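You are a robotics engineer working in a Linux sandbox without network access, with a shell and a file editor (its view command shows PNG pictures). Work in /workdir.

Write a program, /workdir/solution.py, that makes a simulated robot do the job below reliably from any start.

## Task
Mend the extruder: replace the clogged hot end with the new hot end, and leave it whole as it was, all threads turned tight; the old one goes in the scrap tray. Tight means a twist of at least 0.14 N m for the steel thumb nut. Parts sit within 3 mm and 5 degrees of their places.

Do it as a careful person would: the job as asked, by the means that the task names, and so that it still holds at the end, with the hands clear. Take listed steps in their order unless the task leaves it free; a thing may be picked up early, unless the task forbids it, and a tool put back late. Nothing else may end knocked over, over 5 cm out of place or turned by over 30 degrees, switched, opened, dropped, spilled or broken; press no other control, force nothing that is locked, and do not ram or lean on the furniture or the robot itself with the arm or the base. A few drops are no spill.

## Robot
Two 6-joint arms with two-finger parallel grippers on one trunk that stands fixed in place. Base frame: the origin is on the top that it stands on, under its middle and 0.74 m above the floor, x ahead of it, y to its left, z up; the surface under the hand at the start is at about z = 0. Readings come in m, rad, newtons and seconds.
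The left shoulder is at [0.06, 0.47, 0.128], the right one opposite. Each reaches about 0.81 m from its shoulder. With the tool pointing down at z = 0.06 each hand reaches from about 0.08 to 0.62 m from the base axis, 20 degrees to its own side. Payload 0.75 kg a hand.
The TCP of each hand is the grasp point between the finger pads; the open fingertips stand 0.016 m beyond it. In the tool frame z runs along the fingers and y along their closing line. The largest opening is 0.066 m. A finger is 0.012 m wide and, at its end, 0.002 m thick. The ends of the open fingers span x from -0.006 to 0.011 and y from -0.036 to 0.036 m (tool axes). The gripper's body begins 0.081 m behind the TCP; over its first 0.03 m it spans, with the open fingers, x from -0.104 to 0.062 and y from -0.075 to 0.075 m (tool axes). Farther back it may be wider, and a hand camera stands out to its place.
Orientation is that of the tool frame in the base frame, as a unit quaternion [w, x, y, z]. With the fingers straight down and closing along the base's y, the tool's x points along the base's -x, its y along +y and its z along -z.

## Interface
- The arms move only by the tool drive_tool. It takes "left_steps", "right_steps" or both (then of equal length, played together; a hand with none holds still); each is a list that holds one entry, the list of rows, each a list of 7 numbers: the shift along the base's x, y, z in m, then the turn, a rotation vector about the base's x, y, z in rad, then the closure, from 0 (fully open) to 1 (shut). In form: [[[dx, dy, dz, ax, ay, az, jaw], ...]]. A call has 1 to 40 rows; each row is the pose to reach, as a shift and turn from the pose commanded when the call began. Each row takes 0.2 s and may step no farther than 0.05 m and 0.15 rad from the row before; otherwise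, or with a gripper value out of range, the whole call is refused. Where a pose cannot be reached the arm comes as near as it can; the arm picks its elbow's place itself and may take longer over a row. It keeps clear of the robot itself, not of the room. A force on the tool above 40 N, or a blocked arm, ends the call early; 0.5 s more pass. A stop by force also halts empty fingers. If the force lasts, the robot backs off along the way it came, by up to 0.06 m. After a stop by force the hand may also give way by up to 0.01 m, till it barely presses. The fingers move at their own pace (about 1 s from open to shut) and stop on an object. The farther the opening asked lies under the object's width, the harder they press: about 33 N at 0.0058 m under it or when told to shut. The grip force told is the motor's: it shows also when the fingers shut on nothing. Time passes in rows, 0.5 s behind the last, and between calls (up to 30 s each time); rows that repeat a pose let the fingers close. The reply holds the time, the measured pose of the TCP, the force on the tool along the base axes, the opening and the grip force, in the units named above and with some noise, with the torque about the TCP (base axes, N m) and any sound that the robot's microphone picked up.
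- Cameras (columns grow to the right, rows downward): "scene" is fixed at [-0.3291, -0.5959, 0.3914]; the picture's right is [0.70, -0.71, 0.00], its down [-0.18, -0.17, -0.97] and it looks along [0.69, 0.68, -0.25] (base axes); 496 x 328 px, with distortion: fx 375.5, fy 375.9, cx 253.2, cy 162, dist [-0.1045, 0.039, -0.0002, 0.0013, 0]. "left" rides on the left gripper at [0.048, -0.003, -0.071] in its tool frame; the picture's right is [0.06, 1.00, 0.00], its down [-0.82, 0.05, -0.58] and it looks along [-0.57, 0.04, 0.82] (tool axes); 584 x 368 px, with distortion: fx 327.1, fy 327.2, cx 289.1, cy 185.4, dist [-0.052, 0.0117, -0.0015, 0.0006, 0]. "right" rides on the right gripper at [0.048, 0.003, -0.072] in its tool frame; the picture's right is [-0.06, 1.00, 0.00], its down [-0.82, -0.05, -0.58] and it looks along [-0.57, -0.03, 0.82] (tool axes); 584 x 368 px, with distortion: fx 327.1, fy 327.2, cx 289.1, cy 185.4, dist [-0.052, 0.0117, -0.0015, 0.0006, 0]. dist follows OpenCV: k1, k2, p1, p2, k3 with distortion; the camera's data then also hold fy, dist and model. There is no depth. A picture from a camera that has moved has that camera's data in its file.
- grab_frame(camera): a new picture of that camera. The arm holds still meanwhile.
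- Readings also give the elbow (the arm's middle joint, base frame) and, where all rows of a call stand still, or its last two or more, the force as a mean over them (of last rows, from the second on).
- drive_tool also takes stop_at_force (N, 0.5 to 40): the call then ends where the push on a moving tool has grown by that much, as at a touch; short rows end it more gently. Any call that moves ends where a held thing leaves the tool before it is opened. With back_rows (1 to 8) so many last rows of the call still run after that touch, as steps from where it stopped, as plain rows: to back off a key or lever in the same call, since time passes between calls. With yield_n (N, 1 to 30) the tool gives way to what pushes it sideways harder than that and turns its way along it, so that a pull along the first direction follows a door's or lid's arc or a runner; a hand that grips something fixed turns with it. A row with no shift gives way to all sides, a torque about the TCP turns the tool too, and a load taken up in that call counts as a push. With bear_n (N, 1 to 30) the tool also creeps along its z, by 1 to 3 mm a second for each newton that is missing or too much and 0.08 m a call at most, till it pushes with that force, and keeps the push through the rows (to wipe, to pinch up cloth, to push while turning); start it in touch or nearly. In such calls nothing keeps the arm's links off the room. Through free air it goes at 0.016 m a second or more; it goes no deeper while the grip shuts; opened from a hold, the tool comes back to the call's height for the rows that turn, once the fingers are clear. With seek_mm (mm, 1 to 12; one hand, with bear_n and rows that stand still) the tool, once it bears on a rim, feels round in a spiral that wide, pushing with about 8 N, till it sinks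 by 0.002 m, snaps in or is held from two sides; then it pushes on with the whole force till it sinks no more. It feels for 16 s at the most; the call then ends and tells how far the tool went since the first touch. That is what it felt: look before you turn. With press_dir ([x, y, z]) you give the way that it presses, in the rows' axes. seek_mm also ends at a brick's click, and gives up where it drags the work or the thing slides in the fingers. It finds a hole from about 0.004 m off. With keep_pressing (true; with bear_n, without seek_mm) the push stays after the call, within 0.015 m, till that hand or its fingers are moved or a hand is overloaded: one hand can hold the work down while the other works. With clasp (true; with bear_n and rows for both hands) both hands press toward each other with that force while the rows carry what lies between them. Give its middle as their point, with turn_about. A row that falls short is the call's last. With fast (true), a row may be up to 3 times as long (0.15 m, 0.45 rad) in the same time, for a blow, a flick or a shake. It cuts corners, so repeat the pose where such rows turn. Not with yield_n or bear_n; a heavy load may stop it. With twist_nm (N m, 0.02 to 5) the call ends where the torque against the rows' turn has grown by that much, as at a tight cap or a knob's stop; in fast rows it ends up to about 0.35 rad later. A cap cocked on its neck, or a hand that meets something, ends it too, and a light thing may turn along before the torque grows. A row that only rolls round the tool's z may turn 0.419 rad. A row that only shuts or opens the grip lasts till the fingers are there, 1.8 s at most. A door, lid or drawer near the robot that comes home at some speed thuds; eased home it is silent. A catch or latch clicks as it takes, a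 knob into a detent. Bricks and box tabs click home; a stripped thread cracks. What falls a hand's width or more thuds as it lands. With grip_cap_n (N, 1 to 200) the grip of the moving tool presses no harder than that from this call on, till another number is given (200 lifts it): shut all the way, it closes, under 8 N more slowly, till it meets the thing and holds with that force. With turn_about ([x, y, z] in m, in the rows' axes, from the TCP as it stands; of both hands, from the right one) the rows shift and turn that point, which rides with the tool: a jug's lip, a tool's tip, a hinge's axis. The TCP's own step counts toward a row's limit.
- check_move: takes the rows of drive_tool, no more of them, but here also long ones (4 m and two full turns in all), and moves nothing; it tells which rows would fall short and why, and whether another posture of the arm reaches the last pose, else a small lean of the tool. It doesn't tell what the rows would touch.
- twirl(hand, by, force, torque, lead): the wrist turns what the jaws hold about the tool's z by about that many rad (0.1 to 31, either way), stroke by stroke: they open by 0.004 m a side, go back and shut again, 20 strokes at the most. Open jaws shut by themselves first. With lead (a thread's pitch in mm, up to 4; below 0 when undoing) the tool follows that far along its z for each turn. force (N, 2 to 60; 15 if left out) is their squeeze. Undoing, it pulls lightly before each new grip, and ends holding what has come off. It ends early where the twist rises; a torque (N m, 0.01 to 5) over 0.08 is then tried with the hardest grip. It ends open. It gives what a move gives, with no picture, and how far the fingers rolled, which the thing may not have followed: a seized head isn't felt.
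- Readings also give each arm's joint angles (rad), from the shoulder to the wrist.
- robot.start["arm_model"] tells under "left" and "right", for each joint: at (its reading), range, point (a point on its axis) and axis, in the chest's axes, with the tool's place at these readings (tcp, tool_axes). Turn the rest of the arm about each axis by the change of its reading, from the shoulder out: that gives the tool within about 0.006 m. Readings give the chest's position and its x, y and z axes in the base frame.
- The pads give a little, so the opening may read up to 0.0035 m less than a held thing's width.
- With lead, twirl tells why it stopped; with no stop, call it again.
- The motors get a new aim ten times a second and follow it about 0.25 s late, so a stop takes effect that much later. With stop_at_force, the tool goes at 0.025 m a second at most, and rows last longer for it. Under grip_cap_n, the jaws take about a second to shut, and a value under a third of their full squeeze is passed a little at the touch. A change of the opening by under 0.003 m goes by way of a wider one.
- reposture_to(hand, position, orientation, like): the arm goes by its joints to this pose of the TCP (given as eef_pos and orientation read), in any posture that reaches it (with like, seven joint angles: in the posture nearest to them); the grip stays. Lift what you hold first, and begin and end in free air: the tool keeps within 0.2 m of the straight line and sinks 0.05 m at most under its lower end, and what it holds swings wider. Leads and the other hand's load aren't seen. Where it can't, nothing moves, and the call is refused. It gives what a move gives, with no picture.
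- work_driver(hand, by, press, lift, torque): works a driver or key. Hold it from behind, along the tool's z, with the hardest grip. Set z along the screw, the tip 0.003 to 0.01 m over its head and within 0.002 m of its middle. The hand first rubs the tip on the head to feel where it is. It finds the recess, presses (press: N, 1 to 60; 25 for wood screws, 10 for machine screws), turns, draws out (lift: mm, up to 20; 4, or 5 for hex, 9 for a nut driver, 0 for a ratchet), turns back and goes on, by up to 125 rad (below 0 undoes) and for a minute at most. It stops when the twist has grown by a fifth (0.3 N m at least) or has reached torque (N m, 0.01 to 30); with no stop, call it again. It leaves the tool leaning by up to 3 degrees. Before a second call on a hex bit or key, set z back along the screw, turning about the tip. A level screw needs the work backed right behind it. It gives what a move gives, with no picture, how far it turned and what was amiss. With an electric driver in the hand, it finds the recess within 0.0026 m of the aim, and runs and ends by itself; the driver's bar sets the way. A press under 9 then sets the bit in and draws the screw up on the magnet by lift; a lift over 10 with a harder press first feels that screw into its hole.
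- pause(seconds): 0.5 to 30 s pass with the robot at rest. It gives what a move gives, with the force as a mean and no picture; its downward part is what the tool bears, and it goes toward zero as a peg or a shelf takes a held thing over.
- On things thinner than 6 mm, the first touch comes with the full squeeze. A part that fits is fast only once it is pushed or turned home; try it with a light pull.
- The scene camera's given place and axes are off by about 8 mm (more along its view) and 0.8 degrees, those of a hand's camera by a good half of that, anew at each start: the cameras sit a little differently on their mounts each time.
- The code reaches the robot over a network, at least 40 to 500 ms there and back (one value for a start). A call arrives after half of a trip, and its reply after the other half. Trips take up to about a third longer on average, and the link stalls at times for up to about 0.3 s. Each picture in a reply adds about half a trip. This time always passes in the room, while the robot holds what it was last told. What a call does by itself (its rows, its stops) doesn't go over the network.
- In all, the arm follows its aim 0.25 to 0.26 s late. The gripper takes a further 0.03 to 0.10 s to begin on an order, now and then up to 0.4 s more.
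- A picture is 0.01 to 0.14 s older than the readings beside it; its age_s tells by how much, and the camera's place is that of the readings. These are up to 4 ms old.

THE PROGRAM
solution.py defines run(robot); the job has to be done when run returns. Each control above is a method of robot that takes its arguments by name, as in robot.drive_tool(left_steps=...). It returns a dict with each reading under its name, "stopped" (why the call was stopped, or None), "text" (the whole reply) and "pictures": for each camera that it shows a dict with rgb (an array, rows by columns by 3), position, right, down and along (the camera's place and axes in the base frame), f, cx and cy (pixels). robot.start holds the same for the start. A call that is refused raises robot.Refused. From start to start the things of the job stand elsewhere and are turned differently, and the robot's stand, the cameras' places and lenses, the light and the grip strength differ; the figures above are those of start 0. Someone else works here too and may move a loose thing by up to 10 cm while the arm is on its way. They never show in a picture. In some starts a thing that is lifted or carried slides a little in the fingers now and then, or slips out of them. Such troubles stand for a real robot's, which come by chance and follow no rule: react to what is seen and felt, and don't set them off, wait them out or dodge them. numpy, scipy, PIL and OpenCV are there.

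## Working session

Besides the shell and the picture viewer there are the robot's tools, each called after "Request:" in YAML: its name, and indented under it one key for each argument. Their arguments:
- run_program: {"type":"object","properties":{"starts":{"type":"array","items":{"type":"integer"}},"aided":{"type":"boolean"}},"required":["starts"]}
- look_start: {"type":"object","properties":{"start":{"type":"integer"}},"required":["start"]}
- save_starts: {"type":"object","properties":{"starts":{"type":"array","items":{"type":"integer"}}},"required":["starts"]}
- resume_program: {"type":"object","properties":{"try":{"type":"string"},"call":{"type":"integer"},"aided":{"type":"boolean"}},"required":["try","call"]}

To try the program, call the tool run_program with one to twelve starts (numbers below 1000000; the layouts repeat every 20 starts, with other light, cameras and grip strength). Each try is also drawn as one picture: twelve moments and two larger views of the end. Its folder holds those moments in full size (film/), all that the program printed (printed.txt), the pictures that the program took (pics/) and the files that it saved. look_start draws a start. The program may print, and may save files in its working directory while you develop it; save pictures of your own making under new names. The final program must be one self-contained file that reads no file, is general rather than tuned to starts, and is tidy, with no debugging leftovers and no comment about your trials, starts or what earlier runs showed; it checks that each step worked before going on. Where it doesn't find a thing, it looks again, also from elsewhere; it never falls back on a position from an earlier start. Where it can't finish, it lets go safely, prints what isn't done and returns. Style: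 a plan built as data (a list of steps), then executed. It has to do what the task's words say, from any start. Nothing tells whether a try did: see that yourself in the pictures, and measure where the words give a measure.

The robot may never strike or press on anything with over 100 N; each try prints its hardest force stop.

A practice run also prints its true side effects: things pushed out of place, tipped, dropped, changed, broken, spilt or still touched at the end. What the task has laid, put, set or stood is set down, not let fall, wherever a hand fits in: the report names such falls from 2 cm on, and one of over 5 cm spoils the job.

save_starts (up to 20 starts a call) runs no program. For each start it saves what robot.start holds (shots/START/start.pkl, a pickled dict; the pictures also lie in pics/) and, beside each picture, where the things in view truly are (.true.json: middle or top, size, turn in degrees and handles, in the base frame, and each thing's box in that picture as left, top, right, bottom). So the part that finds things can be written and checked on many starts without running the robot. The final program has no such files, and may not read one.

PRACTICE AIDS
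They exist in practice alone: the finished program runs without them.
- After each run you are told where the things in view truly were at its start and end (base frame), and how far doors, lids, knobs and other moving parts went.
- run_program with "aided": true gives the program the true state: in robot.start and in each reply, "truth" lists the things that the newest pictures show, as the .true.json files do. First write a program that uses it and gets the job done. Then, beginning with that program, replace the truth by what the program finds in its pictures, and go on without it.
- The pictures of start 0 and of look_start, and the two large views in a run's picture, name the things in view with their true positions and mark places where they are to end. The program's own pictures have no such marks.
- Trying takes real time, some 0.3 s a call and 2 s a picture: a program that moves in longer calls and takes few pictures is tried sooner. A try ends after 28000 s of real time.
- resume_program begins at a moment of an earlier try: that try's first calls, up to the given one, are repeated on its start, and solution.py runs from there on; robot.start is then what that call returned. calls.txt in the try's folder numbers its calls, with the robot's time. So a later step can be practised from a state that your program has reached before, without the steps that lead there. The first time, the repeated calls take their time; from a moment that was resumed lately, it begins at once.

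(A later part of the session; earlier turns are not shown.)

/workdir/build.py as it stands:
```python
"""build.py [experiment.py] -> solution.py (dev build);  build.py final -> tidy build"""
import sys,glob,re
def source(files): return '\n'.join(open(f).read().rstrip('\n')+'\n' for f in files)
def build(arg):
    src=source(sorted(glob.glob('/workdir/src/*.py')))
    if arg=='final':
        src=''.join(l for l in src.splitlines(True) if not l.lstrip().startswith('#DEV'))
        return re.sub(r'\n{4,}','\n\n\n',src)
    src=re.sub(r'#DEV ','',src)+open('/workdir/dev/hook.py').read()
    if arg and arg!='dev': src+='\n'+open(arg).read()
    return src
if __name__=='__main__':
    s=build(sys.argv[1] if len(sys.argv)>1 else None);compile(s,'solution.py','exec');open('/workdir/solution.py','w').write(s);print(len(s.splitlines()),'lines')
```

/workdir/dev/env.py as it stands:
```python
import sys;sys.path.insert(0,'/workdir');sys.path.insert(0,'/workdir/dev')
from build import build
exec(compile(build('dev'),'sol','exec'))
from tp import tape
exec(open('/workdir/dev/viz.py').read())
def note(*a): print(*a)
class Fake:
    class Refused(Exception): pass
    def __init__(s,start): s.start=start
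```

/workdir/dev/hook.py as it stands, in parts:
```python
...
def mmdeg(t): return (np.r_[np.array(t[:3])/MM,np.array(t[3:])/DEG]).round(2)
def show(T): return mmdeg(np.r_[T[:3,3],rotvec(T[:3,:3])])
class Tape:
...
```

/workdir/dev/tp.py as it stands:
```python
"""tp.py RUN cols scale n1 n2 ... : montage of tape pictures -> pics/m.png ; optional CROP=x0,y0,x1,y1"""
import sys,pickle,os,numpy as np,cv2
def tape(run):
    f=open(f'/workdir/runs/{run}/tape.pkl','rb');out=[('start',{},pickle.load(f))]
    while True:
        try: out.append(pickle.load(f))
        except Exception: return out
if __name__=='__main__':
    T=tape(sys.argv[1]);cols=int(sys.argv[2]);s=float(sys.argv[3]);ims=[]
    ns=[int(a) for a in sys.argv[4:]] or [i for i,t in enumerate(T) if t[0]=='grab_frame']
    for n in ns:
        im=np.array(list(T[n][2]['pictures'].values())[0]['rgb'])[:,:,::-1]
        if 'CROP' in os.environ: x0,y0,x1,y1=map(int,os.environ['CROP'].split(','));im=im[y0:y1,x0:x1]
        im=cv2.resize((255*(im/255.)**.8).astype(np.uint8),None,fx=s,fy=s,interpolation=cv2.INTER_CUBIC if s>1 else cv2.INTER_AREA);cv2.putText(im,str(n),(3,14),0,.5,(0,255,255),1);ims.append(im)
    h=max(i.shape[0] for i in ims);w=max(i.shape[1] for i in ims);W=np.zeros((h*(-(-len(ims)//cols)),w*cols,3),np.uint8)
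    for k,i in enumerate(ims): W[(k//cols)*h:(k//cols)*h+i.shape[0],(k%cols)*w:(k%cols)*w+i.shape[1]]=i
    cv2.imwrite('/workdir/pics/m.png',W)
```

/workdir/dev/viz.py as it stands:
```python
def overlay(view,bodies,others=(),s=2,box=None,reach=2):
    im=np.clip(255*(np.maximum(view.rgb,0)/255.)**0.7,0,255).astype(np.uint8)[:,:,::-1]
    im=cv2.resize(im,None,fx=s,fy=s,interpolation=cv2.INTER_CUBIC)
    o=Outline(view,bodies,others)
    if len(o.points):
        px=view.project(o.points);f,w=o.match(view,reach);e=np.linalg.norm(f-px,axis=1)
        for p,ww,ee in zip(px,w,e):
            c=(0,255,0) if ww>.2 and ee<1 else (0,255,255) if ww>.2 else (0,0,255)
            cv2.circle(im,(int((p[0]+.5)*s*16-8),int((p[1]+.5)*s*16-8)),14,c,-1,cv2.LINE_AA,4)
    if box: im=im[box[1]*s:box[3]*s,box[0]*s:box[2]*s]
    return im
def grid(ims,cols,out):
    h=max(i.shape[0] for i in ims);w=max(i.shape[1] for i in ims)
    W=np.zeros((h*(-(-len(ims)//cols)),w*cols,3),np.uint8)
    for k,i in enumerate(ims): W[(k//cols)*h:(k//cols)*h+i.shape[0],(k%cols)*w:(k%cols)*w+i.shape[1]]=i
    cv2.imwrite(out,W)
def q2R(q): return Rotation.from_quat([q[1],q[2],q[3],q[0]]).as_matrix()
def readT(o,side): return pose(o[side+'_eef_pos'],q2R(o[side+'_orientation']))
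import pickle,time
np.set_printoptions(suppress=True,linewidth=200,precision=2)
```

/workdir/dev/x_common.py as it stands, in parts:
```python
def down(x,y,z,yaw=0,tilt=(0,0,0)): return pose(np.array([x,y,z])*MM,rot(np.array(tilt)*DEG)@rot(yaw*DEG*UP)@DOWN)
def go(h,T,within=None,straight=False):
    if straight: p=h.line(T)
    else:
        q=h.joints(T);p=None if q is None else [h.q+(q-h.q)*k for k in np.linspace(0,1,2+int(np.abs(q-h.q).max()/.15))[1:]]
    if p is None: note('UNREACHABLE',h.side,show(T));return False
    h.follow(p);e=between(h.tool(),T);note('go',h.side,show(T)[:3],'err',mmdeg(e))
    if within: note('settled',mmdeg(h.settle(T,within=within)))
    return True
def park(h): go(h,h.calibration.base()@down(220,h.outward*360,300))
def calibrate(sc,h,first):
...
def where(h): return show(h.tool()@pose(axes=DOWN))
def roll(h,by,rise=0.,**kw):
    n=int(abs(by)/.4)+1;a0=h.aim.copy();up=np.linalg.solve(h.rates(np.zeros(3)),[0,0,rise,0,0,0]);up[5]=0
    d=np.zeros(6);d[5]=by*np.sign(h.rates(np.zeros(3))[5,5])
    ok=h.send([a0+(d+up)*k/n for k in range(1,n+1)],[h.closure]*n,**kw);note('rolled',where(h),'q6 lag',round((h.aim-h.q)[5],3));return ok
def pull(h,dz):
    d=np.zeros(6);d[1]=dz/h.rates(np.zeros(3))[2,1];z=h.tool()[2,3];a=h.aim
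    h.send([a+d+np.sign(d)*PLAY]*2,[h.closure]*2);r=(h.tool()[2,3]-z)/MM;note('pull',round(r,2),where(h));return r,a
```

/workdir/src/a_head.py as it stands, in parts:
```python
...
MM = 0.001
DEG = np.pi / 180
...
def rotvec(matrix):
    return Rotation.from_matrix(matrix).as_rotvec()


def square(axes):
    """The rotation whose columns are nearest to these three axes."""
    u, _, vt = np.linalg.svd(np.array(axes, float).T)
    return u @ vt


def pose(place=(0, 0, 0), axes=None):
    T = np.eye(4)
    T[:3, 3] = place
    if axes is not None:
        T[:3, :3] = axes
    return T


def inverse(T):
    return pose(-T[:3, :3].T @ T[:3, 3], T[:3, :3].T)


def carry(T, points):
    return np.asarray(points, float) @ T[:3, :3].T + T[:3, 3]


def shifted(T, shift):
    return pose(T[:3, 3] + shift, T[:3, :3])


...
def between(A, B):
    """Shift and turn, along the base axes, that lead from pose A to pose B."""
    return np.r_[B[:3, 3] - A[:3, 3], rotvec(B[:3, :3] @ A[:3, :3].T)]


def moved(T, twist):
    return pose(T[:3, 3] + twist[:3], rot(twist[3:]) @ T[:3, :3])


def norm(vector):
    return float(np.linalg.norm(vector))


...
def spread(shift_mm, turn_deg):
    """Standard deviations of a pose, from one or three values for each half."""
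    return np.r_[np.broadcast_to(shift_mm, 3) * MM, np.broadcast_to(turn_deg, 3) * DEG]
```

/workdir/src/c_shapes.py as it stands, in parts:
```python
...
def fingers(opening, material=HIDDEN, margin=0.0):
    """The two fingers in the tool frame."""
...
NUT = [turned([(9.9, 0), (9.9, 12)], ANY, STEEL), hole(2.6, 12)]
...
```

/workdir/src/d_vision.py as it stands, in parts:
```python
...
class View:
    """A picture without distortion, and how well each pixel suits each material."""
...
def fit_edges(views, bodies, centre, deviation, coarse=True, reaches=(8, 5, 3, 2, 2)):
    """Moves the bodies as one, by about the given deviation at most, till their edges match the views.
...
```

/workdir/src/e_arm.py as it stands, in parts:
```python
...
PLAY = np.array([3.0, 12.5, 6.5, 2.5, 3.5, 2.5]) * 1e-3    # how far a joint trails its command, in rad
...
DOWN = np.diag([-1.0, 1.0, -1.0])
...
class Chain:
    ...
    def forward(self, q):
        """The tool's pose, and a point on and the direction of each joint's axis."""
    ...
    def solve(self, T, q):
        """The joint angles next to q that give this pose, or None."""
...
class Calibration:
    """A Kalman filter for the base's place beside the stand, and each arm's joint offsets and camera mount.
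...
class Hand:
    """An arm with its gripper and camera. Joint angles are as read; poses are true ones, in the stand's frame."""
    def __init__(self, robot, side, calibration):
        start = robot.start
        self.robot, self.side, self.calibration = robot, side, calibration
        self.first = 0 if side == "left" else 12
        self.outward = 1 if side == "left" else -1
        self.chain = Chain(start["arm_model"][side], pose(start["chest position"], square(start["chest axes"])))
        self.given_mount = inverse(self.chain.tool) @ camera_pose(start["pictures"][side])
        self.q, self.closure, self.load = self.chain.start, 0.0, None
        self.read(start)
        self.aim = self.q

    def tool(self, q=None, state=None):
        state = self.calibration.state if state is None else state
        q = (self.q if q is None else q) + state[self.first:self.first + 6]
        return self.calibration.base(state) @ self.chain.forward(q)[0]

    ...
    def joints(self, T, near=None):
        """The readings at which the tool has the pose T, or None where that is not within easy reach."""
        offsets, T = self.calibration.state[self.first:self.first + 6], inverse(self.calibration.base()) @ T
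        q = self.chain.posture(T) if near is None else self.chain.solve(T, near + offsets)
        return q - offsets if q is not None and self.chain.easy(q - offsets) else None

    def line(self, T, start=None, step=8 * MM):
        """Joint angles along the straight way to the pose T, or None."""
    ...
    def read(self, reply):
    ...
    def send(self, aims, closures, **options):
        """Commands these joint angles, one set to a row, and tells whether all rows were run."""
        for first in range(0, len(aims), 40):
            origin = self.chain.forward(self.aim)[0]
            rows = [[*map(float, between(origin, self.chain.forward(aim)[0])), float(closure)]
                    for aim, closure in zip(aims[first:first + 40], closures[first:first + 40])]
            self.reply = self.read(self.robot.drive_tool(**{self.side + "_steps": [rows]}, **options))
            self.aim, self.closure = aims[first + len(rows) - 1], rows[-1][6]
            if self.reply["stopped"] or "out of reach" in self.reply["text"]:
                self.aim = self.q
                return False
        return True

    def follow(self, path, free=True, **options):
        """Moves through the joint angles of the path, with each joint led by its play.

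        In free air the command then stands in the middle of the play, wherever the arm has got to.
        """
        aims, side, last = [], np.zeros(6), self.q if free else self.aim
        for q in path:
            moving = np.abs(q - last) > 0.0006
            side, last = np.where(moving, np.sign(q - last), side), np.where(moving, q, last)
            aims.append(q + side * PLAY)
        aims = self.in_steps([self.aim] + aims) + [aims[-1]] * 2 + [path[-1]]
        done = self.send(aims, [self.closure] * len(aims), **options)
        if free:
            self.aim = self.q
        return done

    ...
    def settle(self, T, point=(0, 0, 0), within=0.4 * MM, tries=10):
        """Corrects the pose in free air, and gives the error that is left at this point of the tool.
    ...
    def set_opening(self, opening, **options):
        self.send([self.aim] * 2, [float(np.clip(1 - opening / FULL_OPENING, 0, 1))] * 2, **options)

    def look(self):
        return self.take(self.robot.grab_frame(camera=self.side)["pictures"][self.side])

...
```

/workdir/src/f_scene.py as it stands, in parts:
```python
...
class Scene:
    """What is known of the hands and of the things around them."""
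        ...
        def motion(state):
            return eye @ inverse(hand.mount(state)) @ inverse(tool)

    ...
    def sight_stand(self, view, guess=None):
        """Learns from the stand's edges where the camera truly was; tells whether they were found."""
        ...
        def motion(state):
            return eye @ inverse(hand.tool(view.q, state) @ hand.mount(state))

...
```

```bash
cd /workdir && sed -n '/^cal /,$p' runs/009_start0/log.txt | grep -v "drive r [1-9]  F.*w 0.02[56]" | cut -c1-150 | head -150; python dev/tp.py 009_start0 3 0.8 $(grep "pic right" runs/009_start0/log.txt | tail -6 | sed 's/ #//;s/ pic.*//')
```

```text
cal right [-0.47 -0.04  0.07 -0.15 -0.7  -1.35] [-2.5   0.03  3.22  0.39 -0.15  0.1 ] base [-307.55   88.35] 0.8566883398415377
go right [  2. -52. 135.] err [ 1.56 -0.3  -0.    0.12  0.05 -0.05]
 #20 pic right
stand right [ 0.04 -0.1  -0.17 -0.22  0.08 -0.05] sd [0.07 0.05 0.15 0.09 0.13 0.09] 0.63 275
sign -1.0
 #21 57s drive r 27  F [1.1, 2.0, 0.3] Tz 0.0 w 0.026 0.1  
go right [  2. -52. 135.] err [-0.51  0.73  1.21  1.96  0.2   0.01]
   settle [-0.51  0.73  1.21  1.96  0.2   0.01]
   settle [-1.63  0.05  0.15 -0.07  0.16  0.02]
   settle [-0.93 -0.04 -0.14 -0.17 -0.07  0.11]
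   settle [ 1.76  0.58 -0.11  0.18 -0.68  0.18]
   settle [ 0.47 -0.03 -0.33 -0.04 -0.41  0.11]
   settle [ 0.37 -0.13 -0.53 -0.04 -0.41  0.11]
   settle [-0.23 -0.14 -0.34 -0.17 -0.07  0.18]
settled [-0.23 -0.14 -0.34 -0.17 -0.07  0.18]
 #28 pic right
stand right [ 1.08 -0.62  0.28  0.23  0.3   0.03] sd [0.1  0.13 0.2  0.19 0.08 0.13] 0.87 387
go right [  2. -52. 118.] err [-0.73  1.25  0.07  0.13 -0.11  0.09]
   settle [-0.73  1.25  0.07  0.13 -0.11  0.09]
   settle [-0.33  0.86 -0.13  0.12 -0.11  0.09]
   settle [-0.1  -1.44 -0.35 -0.36 -0.07  0.09]
   settle [ 0.29 -0.64 -0.35 -0.27  0.    0.09]
   settle [ 0.77  0.86 -0.23  0.2  -0.2  -0.07]
   settle [ 0.19 -0.24 -0.54 -0.11 -0.01 -0.07]
settled [ 0.19 -0.24 -0.54 -0.11 -0.01 -0.07]
 #35 80s drive r 2  F [0.5, 0.5, 0.3] Tz -0.05 w 0.0185 32.4  
gripped [  1.01 -51.26 118.64  -0.06  -0.02 -99.86]
 #36 83s drive r 14  F [1.7, 3.7, 5.5] Tz -0.01 w 0.0185 32.8  
rolled [   1.09  -51.04  119.42   -0.02   -1.6  -151.01] q6 lag -0.026
 #37 84s drive r 2  F [6.3, 8.1, -3.0] Tz -0.04 w 0.0185 33.6  
pull 0.01 [   0.99  -51.14  119.43    0.29   -1.29 -150.65]
 #38 85s drive r 1  F [0.3, 0.1, 2.9] Tz -0.01 w 0.0185 32.6  
opened [   1.09  -51.13  119.54    0.45   -1.29 -150.42]
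 #40 pic right
 #41 91s drive r 14  F [4.4, 6.2, -0.1] Tz -0.01 w 0.0255 0.1  
rolled [  2.41 -51.06 115.92  -0.45   0.1  -99.53] q6 lag 0.007
go right [  2.   -52.   118.69] err [ 0.79  0.16 -3.26 -0.24  0.32  0.09]
   settle [ 0.79  0.16 -3.26 -0.24  0.32  0.09]
   settle [-0.43  0.76  0.04 -0.18  0.08  0.09]
   settle [-0.12  0.16  0.14 -0.27  0.    0.18]
settled [-0.12  0.16  0.14 -0.27  0.    0.18]
 #45 98s drive r 2  F [-2.6, -3.3, -1.4] Tz 0.0 w 0.0185 33.0  
gripped [  0.92 -51.97 118.84  -0.06   0.23 -99.86]
 #46 102s drive r 14  F [1.6, 2.7, 2.5] Tz -0.06 w 0.0185 32.7  
rolled [   1.    -51.54  119.32   -0.02   -1.29 -151.01] q6 lag -0.021
 #47 103s drive r 2  F [5.1, 6.9, -6.5] Tz 0.0 w 0.0185 33.1  
pull 0.0 [   1.    -51.54  119.32   -0.01   -1.14 -150.65]
 #48 104s drive r 1  F [0.5, 1.0, 0.3] Tz -0.05 w 0.0185 33.3  
 #49 105s drive r 2  F [1.1, 2.3, 0.6] Tz -0.06 w 0.0245 0.1  
opened [   1.4   -51.54  119.33    0.14   -1.29 -150.65]
 #50 109s drive r 14  F [6.3, 5.6, -0.2] Tz -0.03 w 0.0245 0.0  
rolled [  3.4  -50.04 116.43  -0.32   0.1  -99.86] q6 lag 0.004
 #51 110s drive r 4  F [-3.1, -2.6, -1.3] Tz 0.0 w 0.0245 0.0  
go right [  2.   -52.   119.38] err [ 1.77  0.97 -3.97 -0.35  0.09  0.09]
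   settle [ 1.77  0.97 -3.97 -0.35  0.09  0.09]
 #52 112s drive r 4  F [0.2, -1.9, -1.4] Tz -0.02 w 0.0245 0.1  
   settle [ 0.08  0.26  1.34 -0.11 -0.01  0.18]
 #53 114s drive r 4  F [-1.9, -1.4, -2.4] Tz -0.02 w 0.0245 0.0  
   settle [0.48 0.36 0.94 0.06 0.13 0.18]
 #54 116s drive r 4  F [1.5, 2.7, -0.3] Tz -0.02 w 0.0245 0.1  
   settle [-1.01 -0.46  0.52 -0.24  0.33  0.18]
 #55 117s drive r 4  F [2.2, 3.0, -0.3] Tz 0.01 w 0.0245 0.1  
   settle [-0.02  0.26  0.44 -0.11 -0.01  0.18]
settled [-0.02  0.26  0.44 -0.11 -0.01  0.18]
 #56 118s drive r 2  F [2.5, 4.4, 0.5] Tz 0.02 w 0.0187 33.0  
gripped [  1.01 -51.76 119.14   0.07  -0.02 -99.86]
 #57 122s drive r 14  F [2.6, 3.4, 2.8] Tz -0.03 w 0.019 32.8  
rolled [   1.09  -51.33  119.92    0.13   -1.76 -151.36] q6 lag -0.031
 #58 123s drive r 2  F [6.3, 9.1, -7.9] Tz -0.05 w 0.019 33.3  
pull 0.01 [   1.09  -51.33  119.93    0.29   -1.6  -150.78]
 #59 124s drive r 1  F [0.5, 1.8, -1.0] Tz -0.01 w 0.0187 33.0  
 #60 126s drive r 2  F [0.8, 0.8, -1.0] Tz 0.0 w 0.0248 0.0  
opened [   1.49  -51.53  120.03    0.45   -1.45 -150.64]
 #61 130s drive r 14  F [4.9, 5.8, -0.7] Tz -0.02 w 0.0248 0.1  
rolled [  2.41 -51.55 116.63  -0.32  -0.02 -99.86] q6 lag 0.004
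 #62 131s drive r 4  F [4.3, 5.5, 1.6] Tz 0.03 w 0.0248 0.1  
go right [  2.   -52.   120.07] err [ 0.58 -0.04 -3.49 -0.4   0.34  0.18]
   settle [ 0.58 -0.04 -3.49 -0.4   0.34  0.18]
 #63 133s drive r 4  F [1.1, 1.5, 0.0] Tz 0.0 w 0.0248 0.0  
   settle [ 0.47  1.16  0.14  0.05 -0.03  0.18]
 #64 134s drive r 4  F [-0.5, -0.5, -0.1] Tz 0.02 w 0.0248 0.0  
   settle [ 0.47  0.76  0.04  0.05 -0.03  0.18]
 #65 136s drive r 4  F [0.2, -1.0, -1.7] Tz -0.03 w 0.0248 0.1  
   settle [-0.71 -1.15 -0.09 -0.49  0.27  0.25]
 #66 138s drive r 4  F [1.5, 0.8, 0.4] Tz 0.01 w 0.0248 0.1  
   settle [ 0.18  0.85 -0.07  0.06  0.13  0.25]
 #67 139s drive r 4  F [-0.4, -1.9, -1.2] Tz 0.04 w 0.0248 0.0  
   settle [ 0.38  0.26 -0.47 -0.11 -0.01  0.09]
 #68 141s drive r 4  F [0.4, 1.6, -0.8] Tz 0.02 w 0.0248 0.0  
   settle [-0.8  -1.86 -0.3  -0.64  0.44 -0.07]
 #69 142s drive r 4  F [-0.6, -0.2, -0.9] Tz 0.0 w 0.0248 0.1  
   settle [ 0.38 -0.14 -0.67 -0.18  0.08 -0.07]
settled [ 0.38 -0.14 -0.67 -0.18  0.08 -0.07]
 #70 144s drive r 2  F [0.3, -0.1, -0.7] Tz -0.03 w 0.0185 32.9  
gripped [  0.92 -51.96 120.74   0.07   0.1  -99.79]
 #71 148s drive r 14  F [2.4, 4.6, 4.4] Tz 0.0 w 0.0185 32.8  
rolled [   1.    -51.34  121.41   -0.17   -1.6  -150.9 ] q6 lag -0.022
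 #72 149s drive r 2  F [6.5, 8.6, -8.1] Tz 0.0 w 0.0185 33.2  
pull 0.11 [   1.    -51.44  121.52   -0.01   -1.29 -150.43]
 #73 150s drive r 1  F [1.1, 1.7, 0.6] Tz 0.0 w 0.0185 32.9  
 #74 151s drive r 2  F [0.9, 2.2, 1.6] Tz -0.03 w 0.0245 0.0  
opened [   1.5   -51.44  121.53    0.14   -1.14 -150.43]
 #75 155s drive r 14  F [3.9, 5.5, 0.1] Tz -0.03 w 0.0245 0.1  
rolled [  2.62 -51.45 117.92  -0.45  -0.03 -99.53] q6 lag 0.007
 #76 156s drive r 4  F [2.1, 4.9, 0.2] Tz 0.05 w 0.0245 0.1  
go right [  2.   -52.   120.76] err [ 0.38  0.45 -2.5  -0.32  0.41  0.25]
   settle [ 0.38  0.45 -2.5  -0.32  0.41  0.25]
 #77 158s drive r 4  F [2.1, 1.0, 0.3] Tz -0.01 w 0.0245 0.1  
   settle [ 0.78  0.26  0.02 -0.11 -0.01  0.34]
 #78 160s drive r 4  F [0.3, 1.2, -1.1] Tz 0.02 w 0.0245 0.0  
   settle [-0.52  0.35 -0.1  -0.24  0.33 -0.07]
 #79 161s drive r 4  F [3.5, 3.3, 0.2] Tz 0.03 w 0.0245 0.2  
   settle [-0.12  0.15 -0.19 -0.17  0.24  0.09]
settled [-0.12  0.15 -0.19 -0.17  0.24  0.09]
 #80 163s drive r 2  F [1.7, 3.7, 0.1] Tz 0.05 w 0.0182 33.0  
gripped [  0.81 -51.36 120.85   0.33   0.23 -99.86]
 #81 166s drive r 14  F [4.3, 5.4, 2.3] Tz -0.01 w 0.0185 32.6  
rolled [   1.39  -51.03  121.72    0.13   -1.91 -151.  ] q6 lag -0.025
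 #82 168s drive r 2  F [5.8, 8.2, -9.1] Tz 0.04 w 0.0182 33.0  
pull 0.02 [   1.29  -51.13  121.74    0.61   -1.29 -150.53]
 #83 169s drive r 1  F [1.4, 1.8, 0.0] Tz 0.01 w 0.0182 33.2  
opened [   0.98  -50.73  121.75    0.76   -1.14 -150.42]
 #85 pic right
 #86 174s drive r 14  F [2.7, 3.4, -1.4] Tz -0.01 w 0.0253 0.1  
rolled [   3.01  -51.15  119.04   -0.06    0.1  -100.02] q6 lag 0.003
go right [  2.   -52.   121.45] err [ 1.49  0.06 -2.81 -0.32  0.41 -0.23]
   settle [ 1.49  0.06 -2.81 -0.32  0.41 -0.23]
   settle [-0.64  1.56 -0.17  0.2  -0.2   0.34]
   settle [-0.12 -0.24 -0.18 -0.21 -0.24  0.18]
settled [-0.12 -0.24 -0.18 -0.21 -0.24  0.18]
 #90 181s drive r 2  F [0.5, 0.8, 0.4] Tz 0.04 w 0.0187 33.2  
gripped [   1.02  -51.17  121.63   -0.19    0.5  -100.11]
 #91 184s drive r 14  F [2.2, 4.0, 1.6] Tz -0.01 w 0.0185 33.9  
rolled [   1.79  -50.93  122.62   -0.02   -1.45 -151.01] q6 lag -0.023
 #92 186s drive r 2  F [6.2, 10.3, -2.4] Tz 0.01 w 0.0185 33.4  
pull 0.01 [   1.79  -50.93  122.63    0.3    -1.14 -150.54]
 #93 187s drive r 1  F [4.8, 6.5, 2.8] Tz 0.02 w 0.0185 32.8  
opened [   1.79  -51.03  122.63    0.3    -1.14 -150.43]
 #95 192s drive r 14  F [5.5, 6.9, 1.0] Tz -0.02 w 0.0255 0.1  
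rolled [  2.02 -51.16 119.22  -0.45   0.36 -99.7 ] q6 lag 0.007
go right [  2.   -52.   122.14] err [-0.03  0.75 -2.8  -0.1   0.15  0.26]
   settle [-0.03  0.75 -2.8  -0.1   0.15  0.26]
   settle [-0.72 -0.65 -2.02 -0.58  0.2  -0.07]
   settle [ 0.47  0.86  0.22  0.2  -0.2  -0.07]
   settle [-0.02  0.05  0.11  0.05 -0.03  0.09]
settled [-0.02  0.05  0.11  0.05 -0.03  0.09]
 #100 200s drive r 2  F [0.9, 1.5, -0.4] Tz 0.0 w 0.0187 33.0  
gripped [  1.11 -51.36 122.03  -0.06   0.23 -99.86]
 #101 203s drive r 14  F [3.0, 3.1, 3.7] Tz 0.0 w 0.0187 33.1  
rolled [   1.09  -51.03  122.81   -0.02   -1.76 -151.12] q6 lag -0.026
```

View /workdir/pics/m.png

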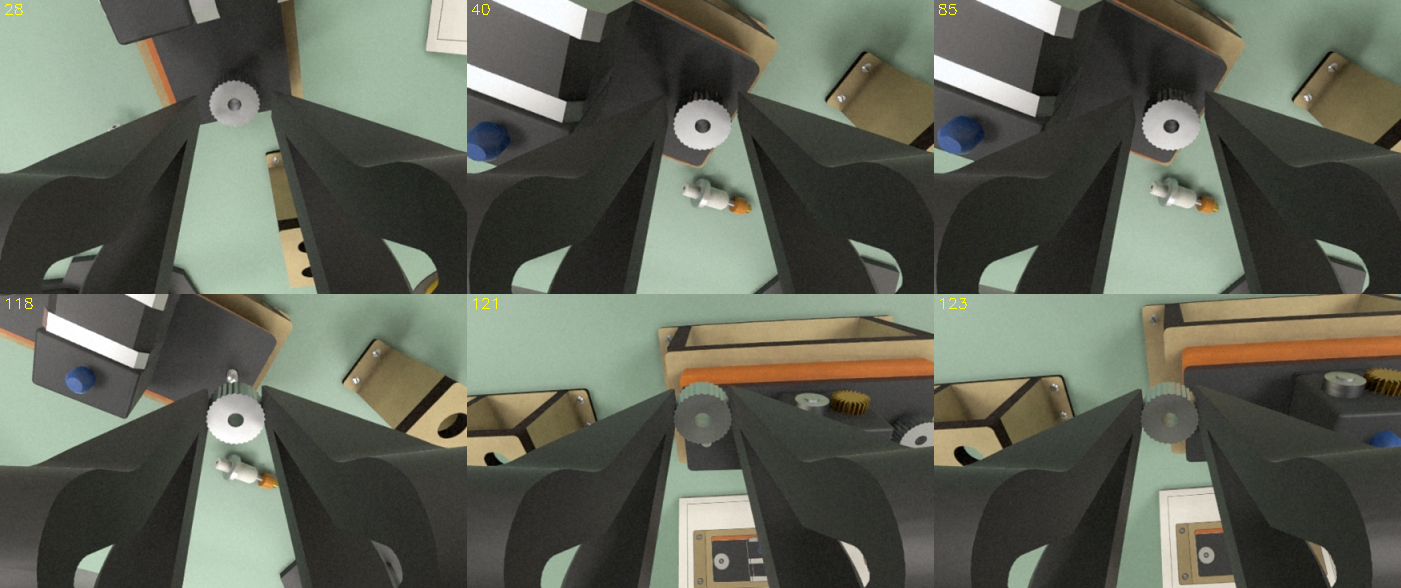

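```bash
cd /workdir && grep "^pull\|^gripped" runs/009_start0/log.txt | tail -6; cat > dev/a4.py <<'E'
exec(open('dev/env.py').read())
for i in range(20):
    s=pickle.load(open(f'shots/{i}/start.pkl','rb'));print(i,[ (rotvec(square(s['arm_model'][k]['tool_axes'])@DOWN)*1e3).round(0) for k in('left','right')],end='  ')
print()
for run in sys.argv[1:]:
  T=tape(run);side='right'
  for mode in (0,1):
    h=Hand(Fake(T[0][2]),side,Calibration());C=h.chain.tool.copy();qc=h.chain.start;A=[]
    if mode: C[:3,:3]=DOWN
    for n,(k,kw,o) in enumerate(T):
        if k=='twirl':break
        if k!='drive_tool' or side+'_steps' not in kw: continue
        rows=kw[side+'_steps'][0];h.read(o)
        for r in rows: qc=h.chain.solve(moved(C,np.array(r[:6])),qc)
        C=moved(C,np.array(rows[-1][:6]))
        if n<24: A.append((qc-h.q)*1e3)
    A=np.array(A);print(run,mode,A.mean(0),A.std(0))
E
OMP_NUM_THREADS=1 python dev/a4.py 007_start0 009_start0
```

```text
gripped [   1.02  -51.17  121.63   -0.19    0.5  -100.11]
pull 0.01 [   1.79  -50.93  122.63    0.3    -1.14 -150.54]
gripped [  1.11 -51.36 122.03  -0.06   0.23 -99.86]
pull 0.01 [   0.99  -51.03  122.82    0.14   -1.6  -150.53]
gripped [  1.01 -51.56 122.74   0.07  -0.15 -99.7 ]
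pull 7.25 [   1.29  -51.03  130.16    1.39   -0.83 -150.06]
0 [array([14.,  8., -6.]), array([-9.,  9.,  5.])]  1 [array([12.,  9., -3.]), array([-13.,  10.,   5.])]  2 [array([13.,  7., -5.]), array([-12.,   8.,   2.])]  3 [array([ 2., 14., -2.]), array([-4.,  9., -0.])]  4 [array([11.,  8., -3.]), array([-14.,   7.,   4.])]  5 [array([ 7.,  9., -2.]), array([-1., 10.,  3.])]  6 [array([13.,  7., -5.]), array([-10.,  11.,   2.])]  7 [array([ 1., 14., -6.]), array([-5., 13.,  2.])]  8 [array([-0., 13.,  0.]), array([-6., 11.,  2.])]  9 [array([ 2., 12., -4.]), array([-10.,  11.,   2.])]  10 [array([12.,  9., -3.]), array([-14.,   8.,   6.])]  11 [array([12.,  8., -4.]), array([-9., 13.,  4.])]  12 [array([ 6., 12., -1.]), array([-14.,   8.,   3.])]  13 [array([ 2., 15., -3.]), array([-9., 10.,  1.])]  14 [array([ 2., 14., -1.]), array([-6., 11.,  4.])]  15 [array([15.,  9., -4.]), array([-12.,  11.,   2.])]  16 [array([14.,  7., -4.]), array([-12.,   9.,   4.])]  17 [array([15.,  7., -8.]), array([-9.,  8.,  2.])]  18 [array([11., 10., -4.]), array([ 3., 12.,  2.])]  19 [array([14.,  8., -5.]), array([-12.,   9.,   5.])]  
007_start0 0 [-0.58 -4.34 -6.54  1.2   1.38 -1.72] [5.06 6.84 9.8  7.75 8.97 4.69]
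007_start0 1 [ -0.01 -10.9    2.79  -0.04 -11.03   3.52] [2.72 5.52 7.94 2.38 4.8  1.92]
009_start0 0 [-1.37 -7.2  -0.99  4.95 -5.7  -3.17] [ 4.91  7.63  7.66  9.57 10.61  5.77]
009_start0 1 [  0.24 -11.31   4.91   1.48 -13.27   3.66] [2.23 5.65 5.45 3.29 4.02 3.37]
```

```bash
cd /workdir && python - <<'E'
s=open('src/e_arm.py').read()
s=s.replace('''        self.read(start)
        self.aim = self.q
''','''        self.read(start)
        commanded = self.chain.tool.copy()
        if norm(rotvec(commanded[:3, :3] @ DOWN)) < 3 * DEG:
            commanded[:3, :3] = DOWN
        self.aim, self.sag = self.q, self.chain.solve(commanded, self.q) - self.q
''')
s=s.replace('''            origin = self.chain.forward(self.aim)[0]
            rows = [[*map(float, between(origin, self.chain.forward(aim)[0])), float(closure)]''','''            origin = self.chain.forward(self.aim + self.sag)[0]
            rows = [[*map(float, between(origin, self.chain.forward(aim + self.sag)[0])), float(closure)]''')
s=s.replace('''                self.aim = self.q
                return False''','''                self.aim = self.q - self.sag
                return False''')
s=s.replace('''        if free:
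            self.aim = self.q
''','''        if free and done:
            self.aim, self.sag = self.q, self.sag + self.aim - self.q
''')
open('src/e_arm.py','w').write(s)
s=open('dev/hook.py').read()
s+='''
_place=Hand.place
def _rec(self,view):
    _place(self,view)
    if isinstance(self.robot,Tape):
        if not hasattr(view,'n'): view.n=self.robot.n
        with open('views.pkl','ab') as f: _pk.dump((view.n,self.side,view.pose,view.tool,view.opening),f)
    return view
Hand.place=_rec
'''
open('dev/hook.py','w').write(s)
s=open('dev/env.py').read()
s+='''
def views(run):
    T=tape(run);f=open(f'/workdir/runs/{run}/views.pkl','rb');D={}
    while True:
        try: n,side,P,tool,op=pickle.load(f)
        except Exception: break
        D[n]=(side,P,tool,op)
    def get(n):
        side,P,tool,op=D[n];v=View(T[n][2]['pictures'][side]);v.pose=P;v.tool=tool;v.opening=op;v.n=n;return v
    return get,sorted(D)
'''
open('dev/env.py','w').write(s)
s=open('dev/x_common.py').read()
s+='''
def at(h,x,y,z,q6):
    q=h.joints(down(x,y,z));return down(x,y,z,-(q6-q[5])/DEG)
def unscrew(sc,h,y):
    h.set_opening(.026)
    go(h,at(h,2,y,140,2.7));sc.sight_stand(h.look())
    go(h,at(h,2,y,117.5,2.7),.6*MM,True)
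    for k in range(12):
        h.set_opening(0);note('gripped',where(h))
        roll(h,5.4,.0007)
        if k>=6:
            r,a=pull(h,.005)
            if r>3.5: break
            h.send([a],[1.])
        h.set_opening(.025);roll(h,-5.4)
    go(h,shifted(h.tool(),[0,0,.012]),None,True)
def in_hand(h,solids,T,dev):
    v=h.look();f=fit_edges([(v,[(fingers(v.opening,margin=1),v.tool)])],[(solids,v.tool@T)],(v.tool@T)[:3,3],dev)
    T=inverse(v.tool)@f.motion@v.tool@T;note('in hand',show(T@pose(axes=DOWN)),round(f.share,2),f.count,mmdeg(np.sqrt(np.diag(f.covariance))));return T
'''
open('dev/x_common.py','w').write(s)
E
cat > dev/x1.py <<'E'
def run(robot):
    robot=Tape(robot);sc=Scene(robot);R,L=sc.hands
    park(L);calibrate(sc,R,True)
    h=R;unscrew(sc,h,-52);sc.nuts[0].pose=None;sc.built=sc.built[1:]
    G=in_hand(h,NUT,pose([0,.0007,.0195],DOWN),spread(2,3));p=G[:3,3]
    for x,y,z,yaw in[(-25,-70,135,0),(-20,-52,130,0),(2,-80,130,70),(20,-75,130,120)]:
        go(h,down(x,y,z,yaw));sc.sight_stand(h.look())
    def over(dx,dy,z):
        T=at(h,2+dx,-52+dy,130,-2.7);return shifted(T,np.array([2+dx,-52+dy,z])*MM-carry(T,p))
    go(h,over(0,0,125));sc.sight_stand(h.look())
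    for dx,dy in[(0,-1.2),(2,0),(0,-3),(0,0)]:
        note('=== offset',dx,dy)
        go(h,over(dx,dy,116),None,True);go(h,over(dx,dy,112),None,True);h.settle(over(dx,dy,112),p)
        note('nut at',carry(h.tool(),p)/MM)
        for k in range(4):
            pull(h,-.003);h.aim=h.aim-PLAY*[0,1,0,0,0,0] if 0 else h.aim;note('nut at',carry(h.tool(),p)/MM)
            if k==1:break
        h.look()
        roll(h,-5.4,-.0007);note('nut at',carry(h.tool(),p)/MM);h.look()
        a=h.aim.copy();h.follow([h.q+np.array([0,-.012,0,0,0,0])],free=False);note('pulled: nut at',carry(h.tool(),p)/MM)
        if (dx,dy)==(0,0): break
        roll(h,5.4);h.follow(h.line(shifted(h.tool(),[0,0,.006])),free=False);note('undone: nut at',carry(h.tool(),p)/MM)
        go(h,shifted(h.tool(),[0,0,.006]),None,True)
        G=in_hand(h,NUT,G,spread(1,3));p=G[:3,3]
        go(h,over(0,0,125))
    h.follow([h.q],free=False)
    for k in range(10):
        h.set_opening(.025);roll(h,-2.7*-1+h.aim[5] if 0 else h.aim[5]+2.7);h.set_opening(0)
        if not roll(h,-5.4,-.0007,twist_nm=.12): break
    for t in(.1,.1,.2,.3,.5):
        h.send([h.aim]*3,[1.]*3);note('rest',where(h),h.q[5]);
        h.set_opening(.025);roll(h,h.aim[5]+1);h.set_opening(0);q=h.q[5]
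        n=20;a=h.aim.copy();h.send([a+np.array([0,0,0,0,0,.04])*k for k in range(1,n+1)],[1.]*n,twist_nm=t);note('twist',t,'turned',h.q[5]-q);h.look()
    h.set_opening(.025)
    go(h,shifted(h.tool(),[0,0,.03]),None,True);h.look()
E
cat dev/x_common.py dev/x1.py > dev/x.py && python build.py dev/x.py
```

```text
901 lines
```

Request:
run_program:
  starts: [0]

```text
start 0: the program ran to its end; ended at 464 s after 211 calls; force stops 0; side effects: none; picture: runs/010_start0/film.png
truly, at the start (base frame, m): new hot end middle [0.186, -0.222, 0.011], turned 174.0 degrees; clamp plate middle [0.298, -0.09, 0.086], turned -90.0 degrees; motor unit middle [0.3, -0.09, 0.117], turned -90.0 degrees; steel thumb nut middle [0.302, -0.038, 0.104], turned -90.0 degrees; steel thumb nut middle [0.302, -0.142, 0.104], turned -90.0 degrees; clogged hot end middle [0.29, -0.09, 0.06], turned -90.0 degrees; scrap tray middle [0.255, 0.145, 0.018], turned -72.0 degrees; extruder leaflet middle [0.529, 0.034, 0.133], turned -88.0 degrees
truly, at the end (base frame, m): new hot end middle [0.186, -0.222, 0.011], turned 174.0 degrees; clamp plate middle [0.298, -0.09, 0.086], turned -90.0 degrees; motor unit middle [0.3, -0.09, 0.117], turned -90.0 degrees; steel thumb nut middle [0.302, -0.038, 0.104], turned -90.0 degrees; steel thumb nut middle [0.302, -0.142, 0.108], turned -129.0 degrees; clogged hot end middle [0.29, -0.09, 0.06], turned -90.0 degrees; extruder leaflet middle [0.529, 0.034, 0.133], turned -88.0 degrees; scrap tray middle [0.255, 0.145, 0.018], turned -72.0 degrees
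```

```bash
cd /workdir && sed -n '/^cal /,$p' runs/010_start0/log.txt | grep -v "settle \|drive r [1-9]  F\|pic right" | awk '/in hand/{f=1} f{print} !f&&/gripped|pull|rolled/{if(++c%3==0)print}' | cut -c1-210 | head -150
```

```text
rolled [  3.49 -50.93 119.41   0.79   0.3  -99.7 ] q6 lag 0.007
rolled [  2.79 -50.93 120.91   0.79   0.17 -99.86] q6 lag 0.001
rolled [   3.49  -50.82  121.11    0.92    0.3  -100.02] q6 lag 0.001
rolled [  2.4  -51.43 121.99   0.39   0.17 -99.54] q6 lag 0.008
rolled [  3.1  -50.93 122.4    0.65   0.17 -99.79] q6 lag 0.004
rolled [  2.6  -51.53 122.8    0.52   0.04 -99.7 ] q6 lag 0.004
pull 0.1 [   2.    -50.84  123.69    0.11    0.62 -150.91]
rolled [   1.91  -51.45  124.38   -0.04    0.62 -151.27] q6 lag -0.009
gripped [  1.18 -49.63 126.21   0.92   0.17 -99.86]
rolled [  3.39 -50.42 127.52   1.18   0.17 -99.86] q6 lag 0.001
pull 3.82 [ -7.31 -42.28 130.83   1.92   0.22 -27.9 ]
in hand [-0.   0.7 19.5  0.   0.   0. ] 0.0 0 [2. 2. 2. 3. 3. 3.]
 #72 171s drive r 11  F [-0.7, 0.4, -1.1] Tz -0.04 w 0.0 22.8  
go right [-25. -70. 135.] err [ 0.36 -1.33 -1.57 -0.51 -0.46 -0.29]
stand right [-1.06  0.62  0.46 -0.15 -0.21  0.07] sd [0.14 0.19 0.5  0.16 0.14 0.06] 0.8 404
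go right [-20. -52. 130.] err [ 0.48  0.01  2.42  0.3  -0.07 -0.1 ]
stand right [-0.16  0.13 -0.07 -0.11 -0.06 -0.02] sd [0.12 0.13 0.45 0.1  0.12 0.04] 0.78 467
 #76 184s drive r 21  F [-0.6, -0.7, -1.3] Tz -0.02 w 0.0 23.6  
go right [  2. -80. 130.] err [-1.07  1.17 -1.96  0.35 -1.07  0.36]
stand right [-0.45 -0.78 -0.03  0.16 -0.   -0.03] sd [0.19 0.14 0.44 0.22 0.17 0.28] 0.97 169
 #78 189s drive r 15  F [1.1, 1.8, -1.1] Tz 0.02 w 0.0 23.4  
go right [ 20. -75. 130.] err [-0.35 -0.39  2.27  1.08 -0.35  0.09]
stand right [ 0.57 -1.05  1.36  0.52  0.06 -0.04] sd [0.36 0.17 0.46 0.23 0.19 0.23] 0.98 84
 #80 196s drive r 25  F [0.9, 1.5, 0.7] Tz -0.04 w 0.0 23.4  
go right [  1.65 -51.39 144.5 ] err [-0.25 -1.12 -3.25  0.26  1.64 -0.35]
stand right [ 0.77  0.16 -0.93  0.18  0.34  0.06] sd [0.14 0.07 0.25 0.19 0.08 0.14] 0.73 285
=== offset 0 -1.2
go right [  1.66 -52.59 135.5 ] err [-0.09  0.84  2.46  0.27 -0.23  0.29]
go right [  1.66 -52.59 131.5 ] err [-0.66 -0.68 -0.67 -0.12  0.38 -0.08]
nut at [  2.   -53.46 112.15]
pull -1.0 [   1.73  -52.72  130.65    0.07   -0.28 -150.59]
nut at [  2.11 -53.4  111.15]
pull 0.0 [   1.73  -52.72  130.65    0.07   -0.28 -150.59]
nut at [  2.11 -53.4  111.15]
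 #91 213s drive r 14  F [-3.6, -3.9, 13.0] Tz 0.0 w 0.0 23.1  
rolled [  3.72 -51.6  130.09   1.16  -0.05 -99.9 ] q6 lag 0.002
nut at [  4.68 -51.51 110.61]
pulled: nut at [  5.16 -51.54 116.71]
 #94 219s drive r 14  F [1.0, 0.5, -0.3] Tz -0.01 w 0.0 23.4  
rolled [   4.83  -52.5   137.73    2.26    1.59 -151.16] q6 lag -0.007
undone: nut at [  6.02 -54.44 124.83]
go right [  5.26 -54.3  150.33] err [-0.72  1.2  -0.49  0.25 -0.05  0.03]
in hand [-0.   0.7 19.5  0.   0.   0. ] 0.0 0 [1. 1. 1. 3. 3. 3.]
go right [  1.66 -51.39 144.5 ] err [ 0.84  0.05  0.45  0.1  -0.04 -0.08]
=== offset 2 0
go right [  3.66 -51.39 135.5 ] err [ 0.73  0.03  0.04 -0.26 -0.01  0.05]
go right [  3.66 -51.39 131.5 ] err [-0.26 -0.39 -0.46 -0.09  0.27  0.05]
nut at [  4.04 -51.92 112.35]
pull -1.81 [   2.82  -50.72  130.04   -0.55    0.03 -151.21]
nut at [  3.02 -51.36 110.53]
pull -0.0 [   2.82  -50.72  130.04   -0.55    0.03 -151.21]
nut at [  3.02 -51.36 110.53]
 #109 244s drive r 14  F [-0.3, -4.4, 15.2] Tz 0.0 w 0.0 23.6  
rolled [  11.67  -53.84  129.69    1.03   -0.06 -100.96] q6 lag 0.007
nut at [ 12.61 -53.79 110.2 ]
pulled: nut at [ 13.37 -51.97 115.6 ]
 #112 249s drive r 14  F [2.0, 1.8, 1.2] Tz 0.01 w 0.0 23.6  
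rolled [  11.26  -52.75  136.92    1.96    1.43 -151.89] q6 lag -0.006
undone: nut at [  9.85 -51.85 122.11]
go right [  9.24 -51.67 147.61] err [ 0.7  -0.29  0.71  0.05 -0.22  0.14]
in hand [-0.   0.7 19.5  0.   0.  -0. ] 0.0 0 [1. 1. 1. 3. 3. 3.]
go right [  1.66 -51.39 144.5 ] err [ 0.15 -1.06  0.24 -0.28  0.1  -0.3 ]
=== offset 0 -3
go right [  1.66 -54.39 135.5 ] err [-0.61  0.34 -0.95  0.19  0.1   0.03]
go right [  1.66 -54.39 131.5 ] err [ 0.1  -0.05 -0.25 -0.12 -0.09  0.02]
nut at [  1.87 -54.91 112.25]
pull -2.01 [   2.05  -53.83  129.74   -0.24    0.03 -150.85]
nut at [  2.34 -54.45 110.24]
pull 0.0 [   2.05  -53.83  129.75   -0.24    0.03 -150.85]
nut at [  2.34 -54.45 110.24]
 #122 266s drive r 14  F [-2.2, -4.2, 12.6] Tz 0.01 w 0.0 23.4  
rolled [  3.23 -51.81 129.1    1.29   0.6  -99.83] q6 lag 0.009
nut at [  4.1  -51.55 109.61]
pulled: nut at [  4.18 -52.29 115.01]
 #125 271s drive r 14  F [-1.5, -2.9, 0.8] Tz 0.01 w 0.0 23.8  
rolled [   2.84  -53.03  136.13    1.95    2.2  -150.93] q6 lag -0.007
undone: nut at [  3.81 -54.23 121.92]
go right [  3.17 -54.23 147.43] err [ 0.48  1.11  0.11  0.14 -0.08  0.  ]
in hand [-0.   0.7 19.5 -0.   0.  -0. ] 0.0 0 [1. 1. 1. 3. 3. 3.]
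go right [  1.66 -51.39 144.5 ] err [ 0.96 -1.15  0.34 -0.18  0.13 -0.08]
=== offset 0 0
go right [  1.66 -51.39 135.5 ] err [-0.97  0.63  0.14 -0.06  0.16 -0.08]
go right [  1.66 -51.39 131.5 ] err [-0.37  0.14 -0.43  0.19 -0.37  0.03]
nut at [  2.24 -52.2  112.43]
pull -2.41 [   2.92  -51.42  129.53   -0.71   -0.44 -150.48]
nut at [  3.12 -52.18 110.03]
pull -0.4 [   3.02  -51.32  129.13   -0.71   -0.44 -150.48]
nut at [  3.22 -52.08 109.63]
 #135 287s drive r 14  F [0.2, -3.4, 11.6] Tz 0.01 w 0.0 23.5  
rolled [   9.35  -52.85  128.89    1.03   -0.19 -100.22] q6 lag 0.005
nut at [ 10.31 -52.82 109.4 ]
pulled: nut at [ 11.07 -52.11 114.69]
 #140 297s drive r 14  F [1.1, 0.9, 0.7] Tz -0.01 w 0.025 0.0  
rolled [   9.24  -52.95  136.26    3.21    1.74 -151.61] q6 lag -0.01
 #142 302s drive r 14 {'twist_nm': 0.12} F [1.5, 1.7, -2.0] Tz -0.01 w 0.0 25.8  
rolled [   9.64  -52.84  131.39    3.91    0.2  -100.53] q6 lag -0.003
 #144 308s drive r 14  F [-1.4, -1.8, 0.1] Tz 0.0 w 0.025 0.1  
rolled [   9.36  -53.65  135.45    2.9     1.74 -151.62] q6 lag -0.007
 #146 313s drive r 14 {'twist_nm': 0.12} F [0.4, 0.6, -2.1] Tz -0.01 w 0.0 25.7  
rolled [   9.64  -52.64  131.01    4.3     0.59 -100.43] q6 lag 0.002
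 #148 319s drive r 14  F [-0.9, -1.3, 0.6] Tz 0.0 w 0.025 0.1  
rolled [   9.04  -52.55  135.46    3.21    2.06 -151.86] q6 lag -0.013
 #150 324s drive r 14 {'twist_nm': 0.12} F [0.2, 0.0, -2.0] Tz -0.03 w 0.0 25.5  
rolled [  10.32  -51.53  130.6     4.17    0.46 -100.43] q6 lag 0.0
 #152 329s drive r 14  F [0.1, -0.3, 0.6] Tz -0.03 w 0.025 0.0  
rolled [   9.64  -52.65  134.16    3.05    1.9  -151.86] q6 lag -0.012
 #154 334s drive r 14 {'twist_nm': 0.12} F [-0.1, 0.0, -2.7] Tz 0.01 w 0.0 25.2  
rolled [  10.35  -53.24  129.89    3.78    0.46 -100.6 ] q6 lag 0.001
 #156 340s drive r 14  F [1.0, 0.8, 0.7] Tz -0.05 w 0.025 0.1  
rolled [   9.63  -52.04  134.08    3.68    2.06 -151.71] q6 lag -0.014
 #158 345s drive r 14 {'twist_nm': 0.12} F [-0.7, -2.8, -2.8] Tz 0.0 w 0.0 25.8  
rolled [   9.24  -52.95  128.89    3.78    0.46 -100.44] q6 lag 0.001
 #160 350s drive r 14  F [-0.1, -1.5, -0.9] Tz -0.02 w 0.025 0.1  
rolled [   9.45  -53.45  132.76    3.21    1.9  -151.97] q6 lag -0.014
 #162 356s drive r 14 {'twist_nm': 0.12} F [-0.4, 0.1, -2.3] Tz 0.03 w 0.0 26.1  
rolled [  10.63  -52.62  128.9     4.17    0.2  -100.43] q6 lag -0.001
 #164 361s drive r 14  F [1.4, 0.4, 0.5] Tz 0.01 w 0.025 0.1  
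rolled [   9.64  -52.55  132.87    3.21    2.21 -151.74] q6 lag -0.009
 #166 366s drive r 14 {'twist_nm': 0.12} F [0.2, 0.4, -0.9] Tz -0.01 w 0.0 26.1  
rolled [   9.75  -53.54  129.2     4.17    0.33 -100.43] q6 lag 0.001
 #168 372s drive r 14  F [-0.9, -0.8, 0.7] Tz 0.01 w 0.025 0.1  
rolled [   9.74  -52.64  131.98    3.67    2.05 -151.48] q6 lag -0.009
 #170 377s drive r 14 {'twist_nm': 0.12} F [-1.3, -0.8, -3.2] Tz -0.01 w 0.0 25.8  
rolled [  10.75  -54.13  129.11    4.43    0.33 -100.51] q6 lag 0.001
 #172 382s drive r 14  F [-0.6, -0.5, 0.3] Tz 0.0 w 0.025 0.1  
rolled [   9.65  -53.64  131.17    3.52    2.05 -151.38] q6 lag -0.004
 #174 388s drive r 14 {'twist_nm': 0.12} F [-3.4, -3.3, -1.5] Tz 0.0 w 0.0 25.8  
rolled [   8.95  -53.84  129.51    4.3     0.33 -100.68] q6 lag -0.005
 #176 393s drive r 14  F [1.0, 0.9, 1.3] Tz -0.06 w 0.025 0.0  
rolled [  10.14  -52.73  130.27    3.52    1.9  -151.6 ] q6 lag -0.01
 #178 399s drive r 14 {'twist_nm': 0.12} F [-1.0, -4.9, -0.8] Tz -0.01 w 0.0 25.5  
rolled [  11.26  -54.72  129.42    4.56    0.2  -100.67] q6 lag -0.002
rest [   9.33  -53.13  129.62    4.56    0.2  -100.51] 2.705317693315059
 #181 404s drive r 10  F [-4.7, -5.5, -2.0] Tz 0.0 w 0.025 0.1  
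rolled [  8.46 -52.6  130.24   1.2   -3.17 110.73] q6 lag 0.007
 #183 411s drive r 20 {'twist_nm': 0.1} F [2.2, 2.3, 3.5] Tz -0.01 w 0.0 25.8  
twist 0.1 turned 0.7864406374987041
rest [ 11.75 -51.07 130.18   2.68  -3.27  65.49] -0.2248439004886553
rolled [  7.95 -52.2  130.45   1.06  -3.44 111.21] q6 lag 0.012
 #189 423s drive r 20 {'twist_nm': 0.1} F [5.0, 4.6, 3.5] Tz 0.0 w 0.0 26.3  
twist 0.1 turned 0.7891541416566779
rest [ 11.96 -51.67 129.97   2.56  -3.14  65.49] -0.22515382994289795
rolled [  9.06 -52.49 130.55   1.19  -3.57 110.79] q6 lag 0.009
 #195 435s drive r 20 {'twist_nm': 0.2} F [3.2, 3.4, 4.1] Tz 0.04 w 0.0 25.8  
twist 0.2 turned 0.7829252410691742
rest [ 11.26 -51.87 130.27   2.56  -3.02  65.65] -0.22740637519948761
rolled [  8.75 -52.19 130.45   0.93  -3.44 110.73] q6 lag 0.004
 #201 447s drive r 20 {'twist_nm': 0.3} F [1.9, 2.0, 2.3] Tz 0.07 w 0.0 26.0  
twist 0.3 turned 0.7793271891007034
rest [ 10.26 -51.98 130.06   2.56  -2.78  65.85] -0.23006622148346179
```

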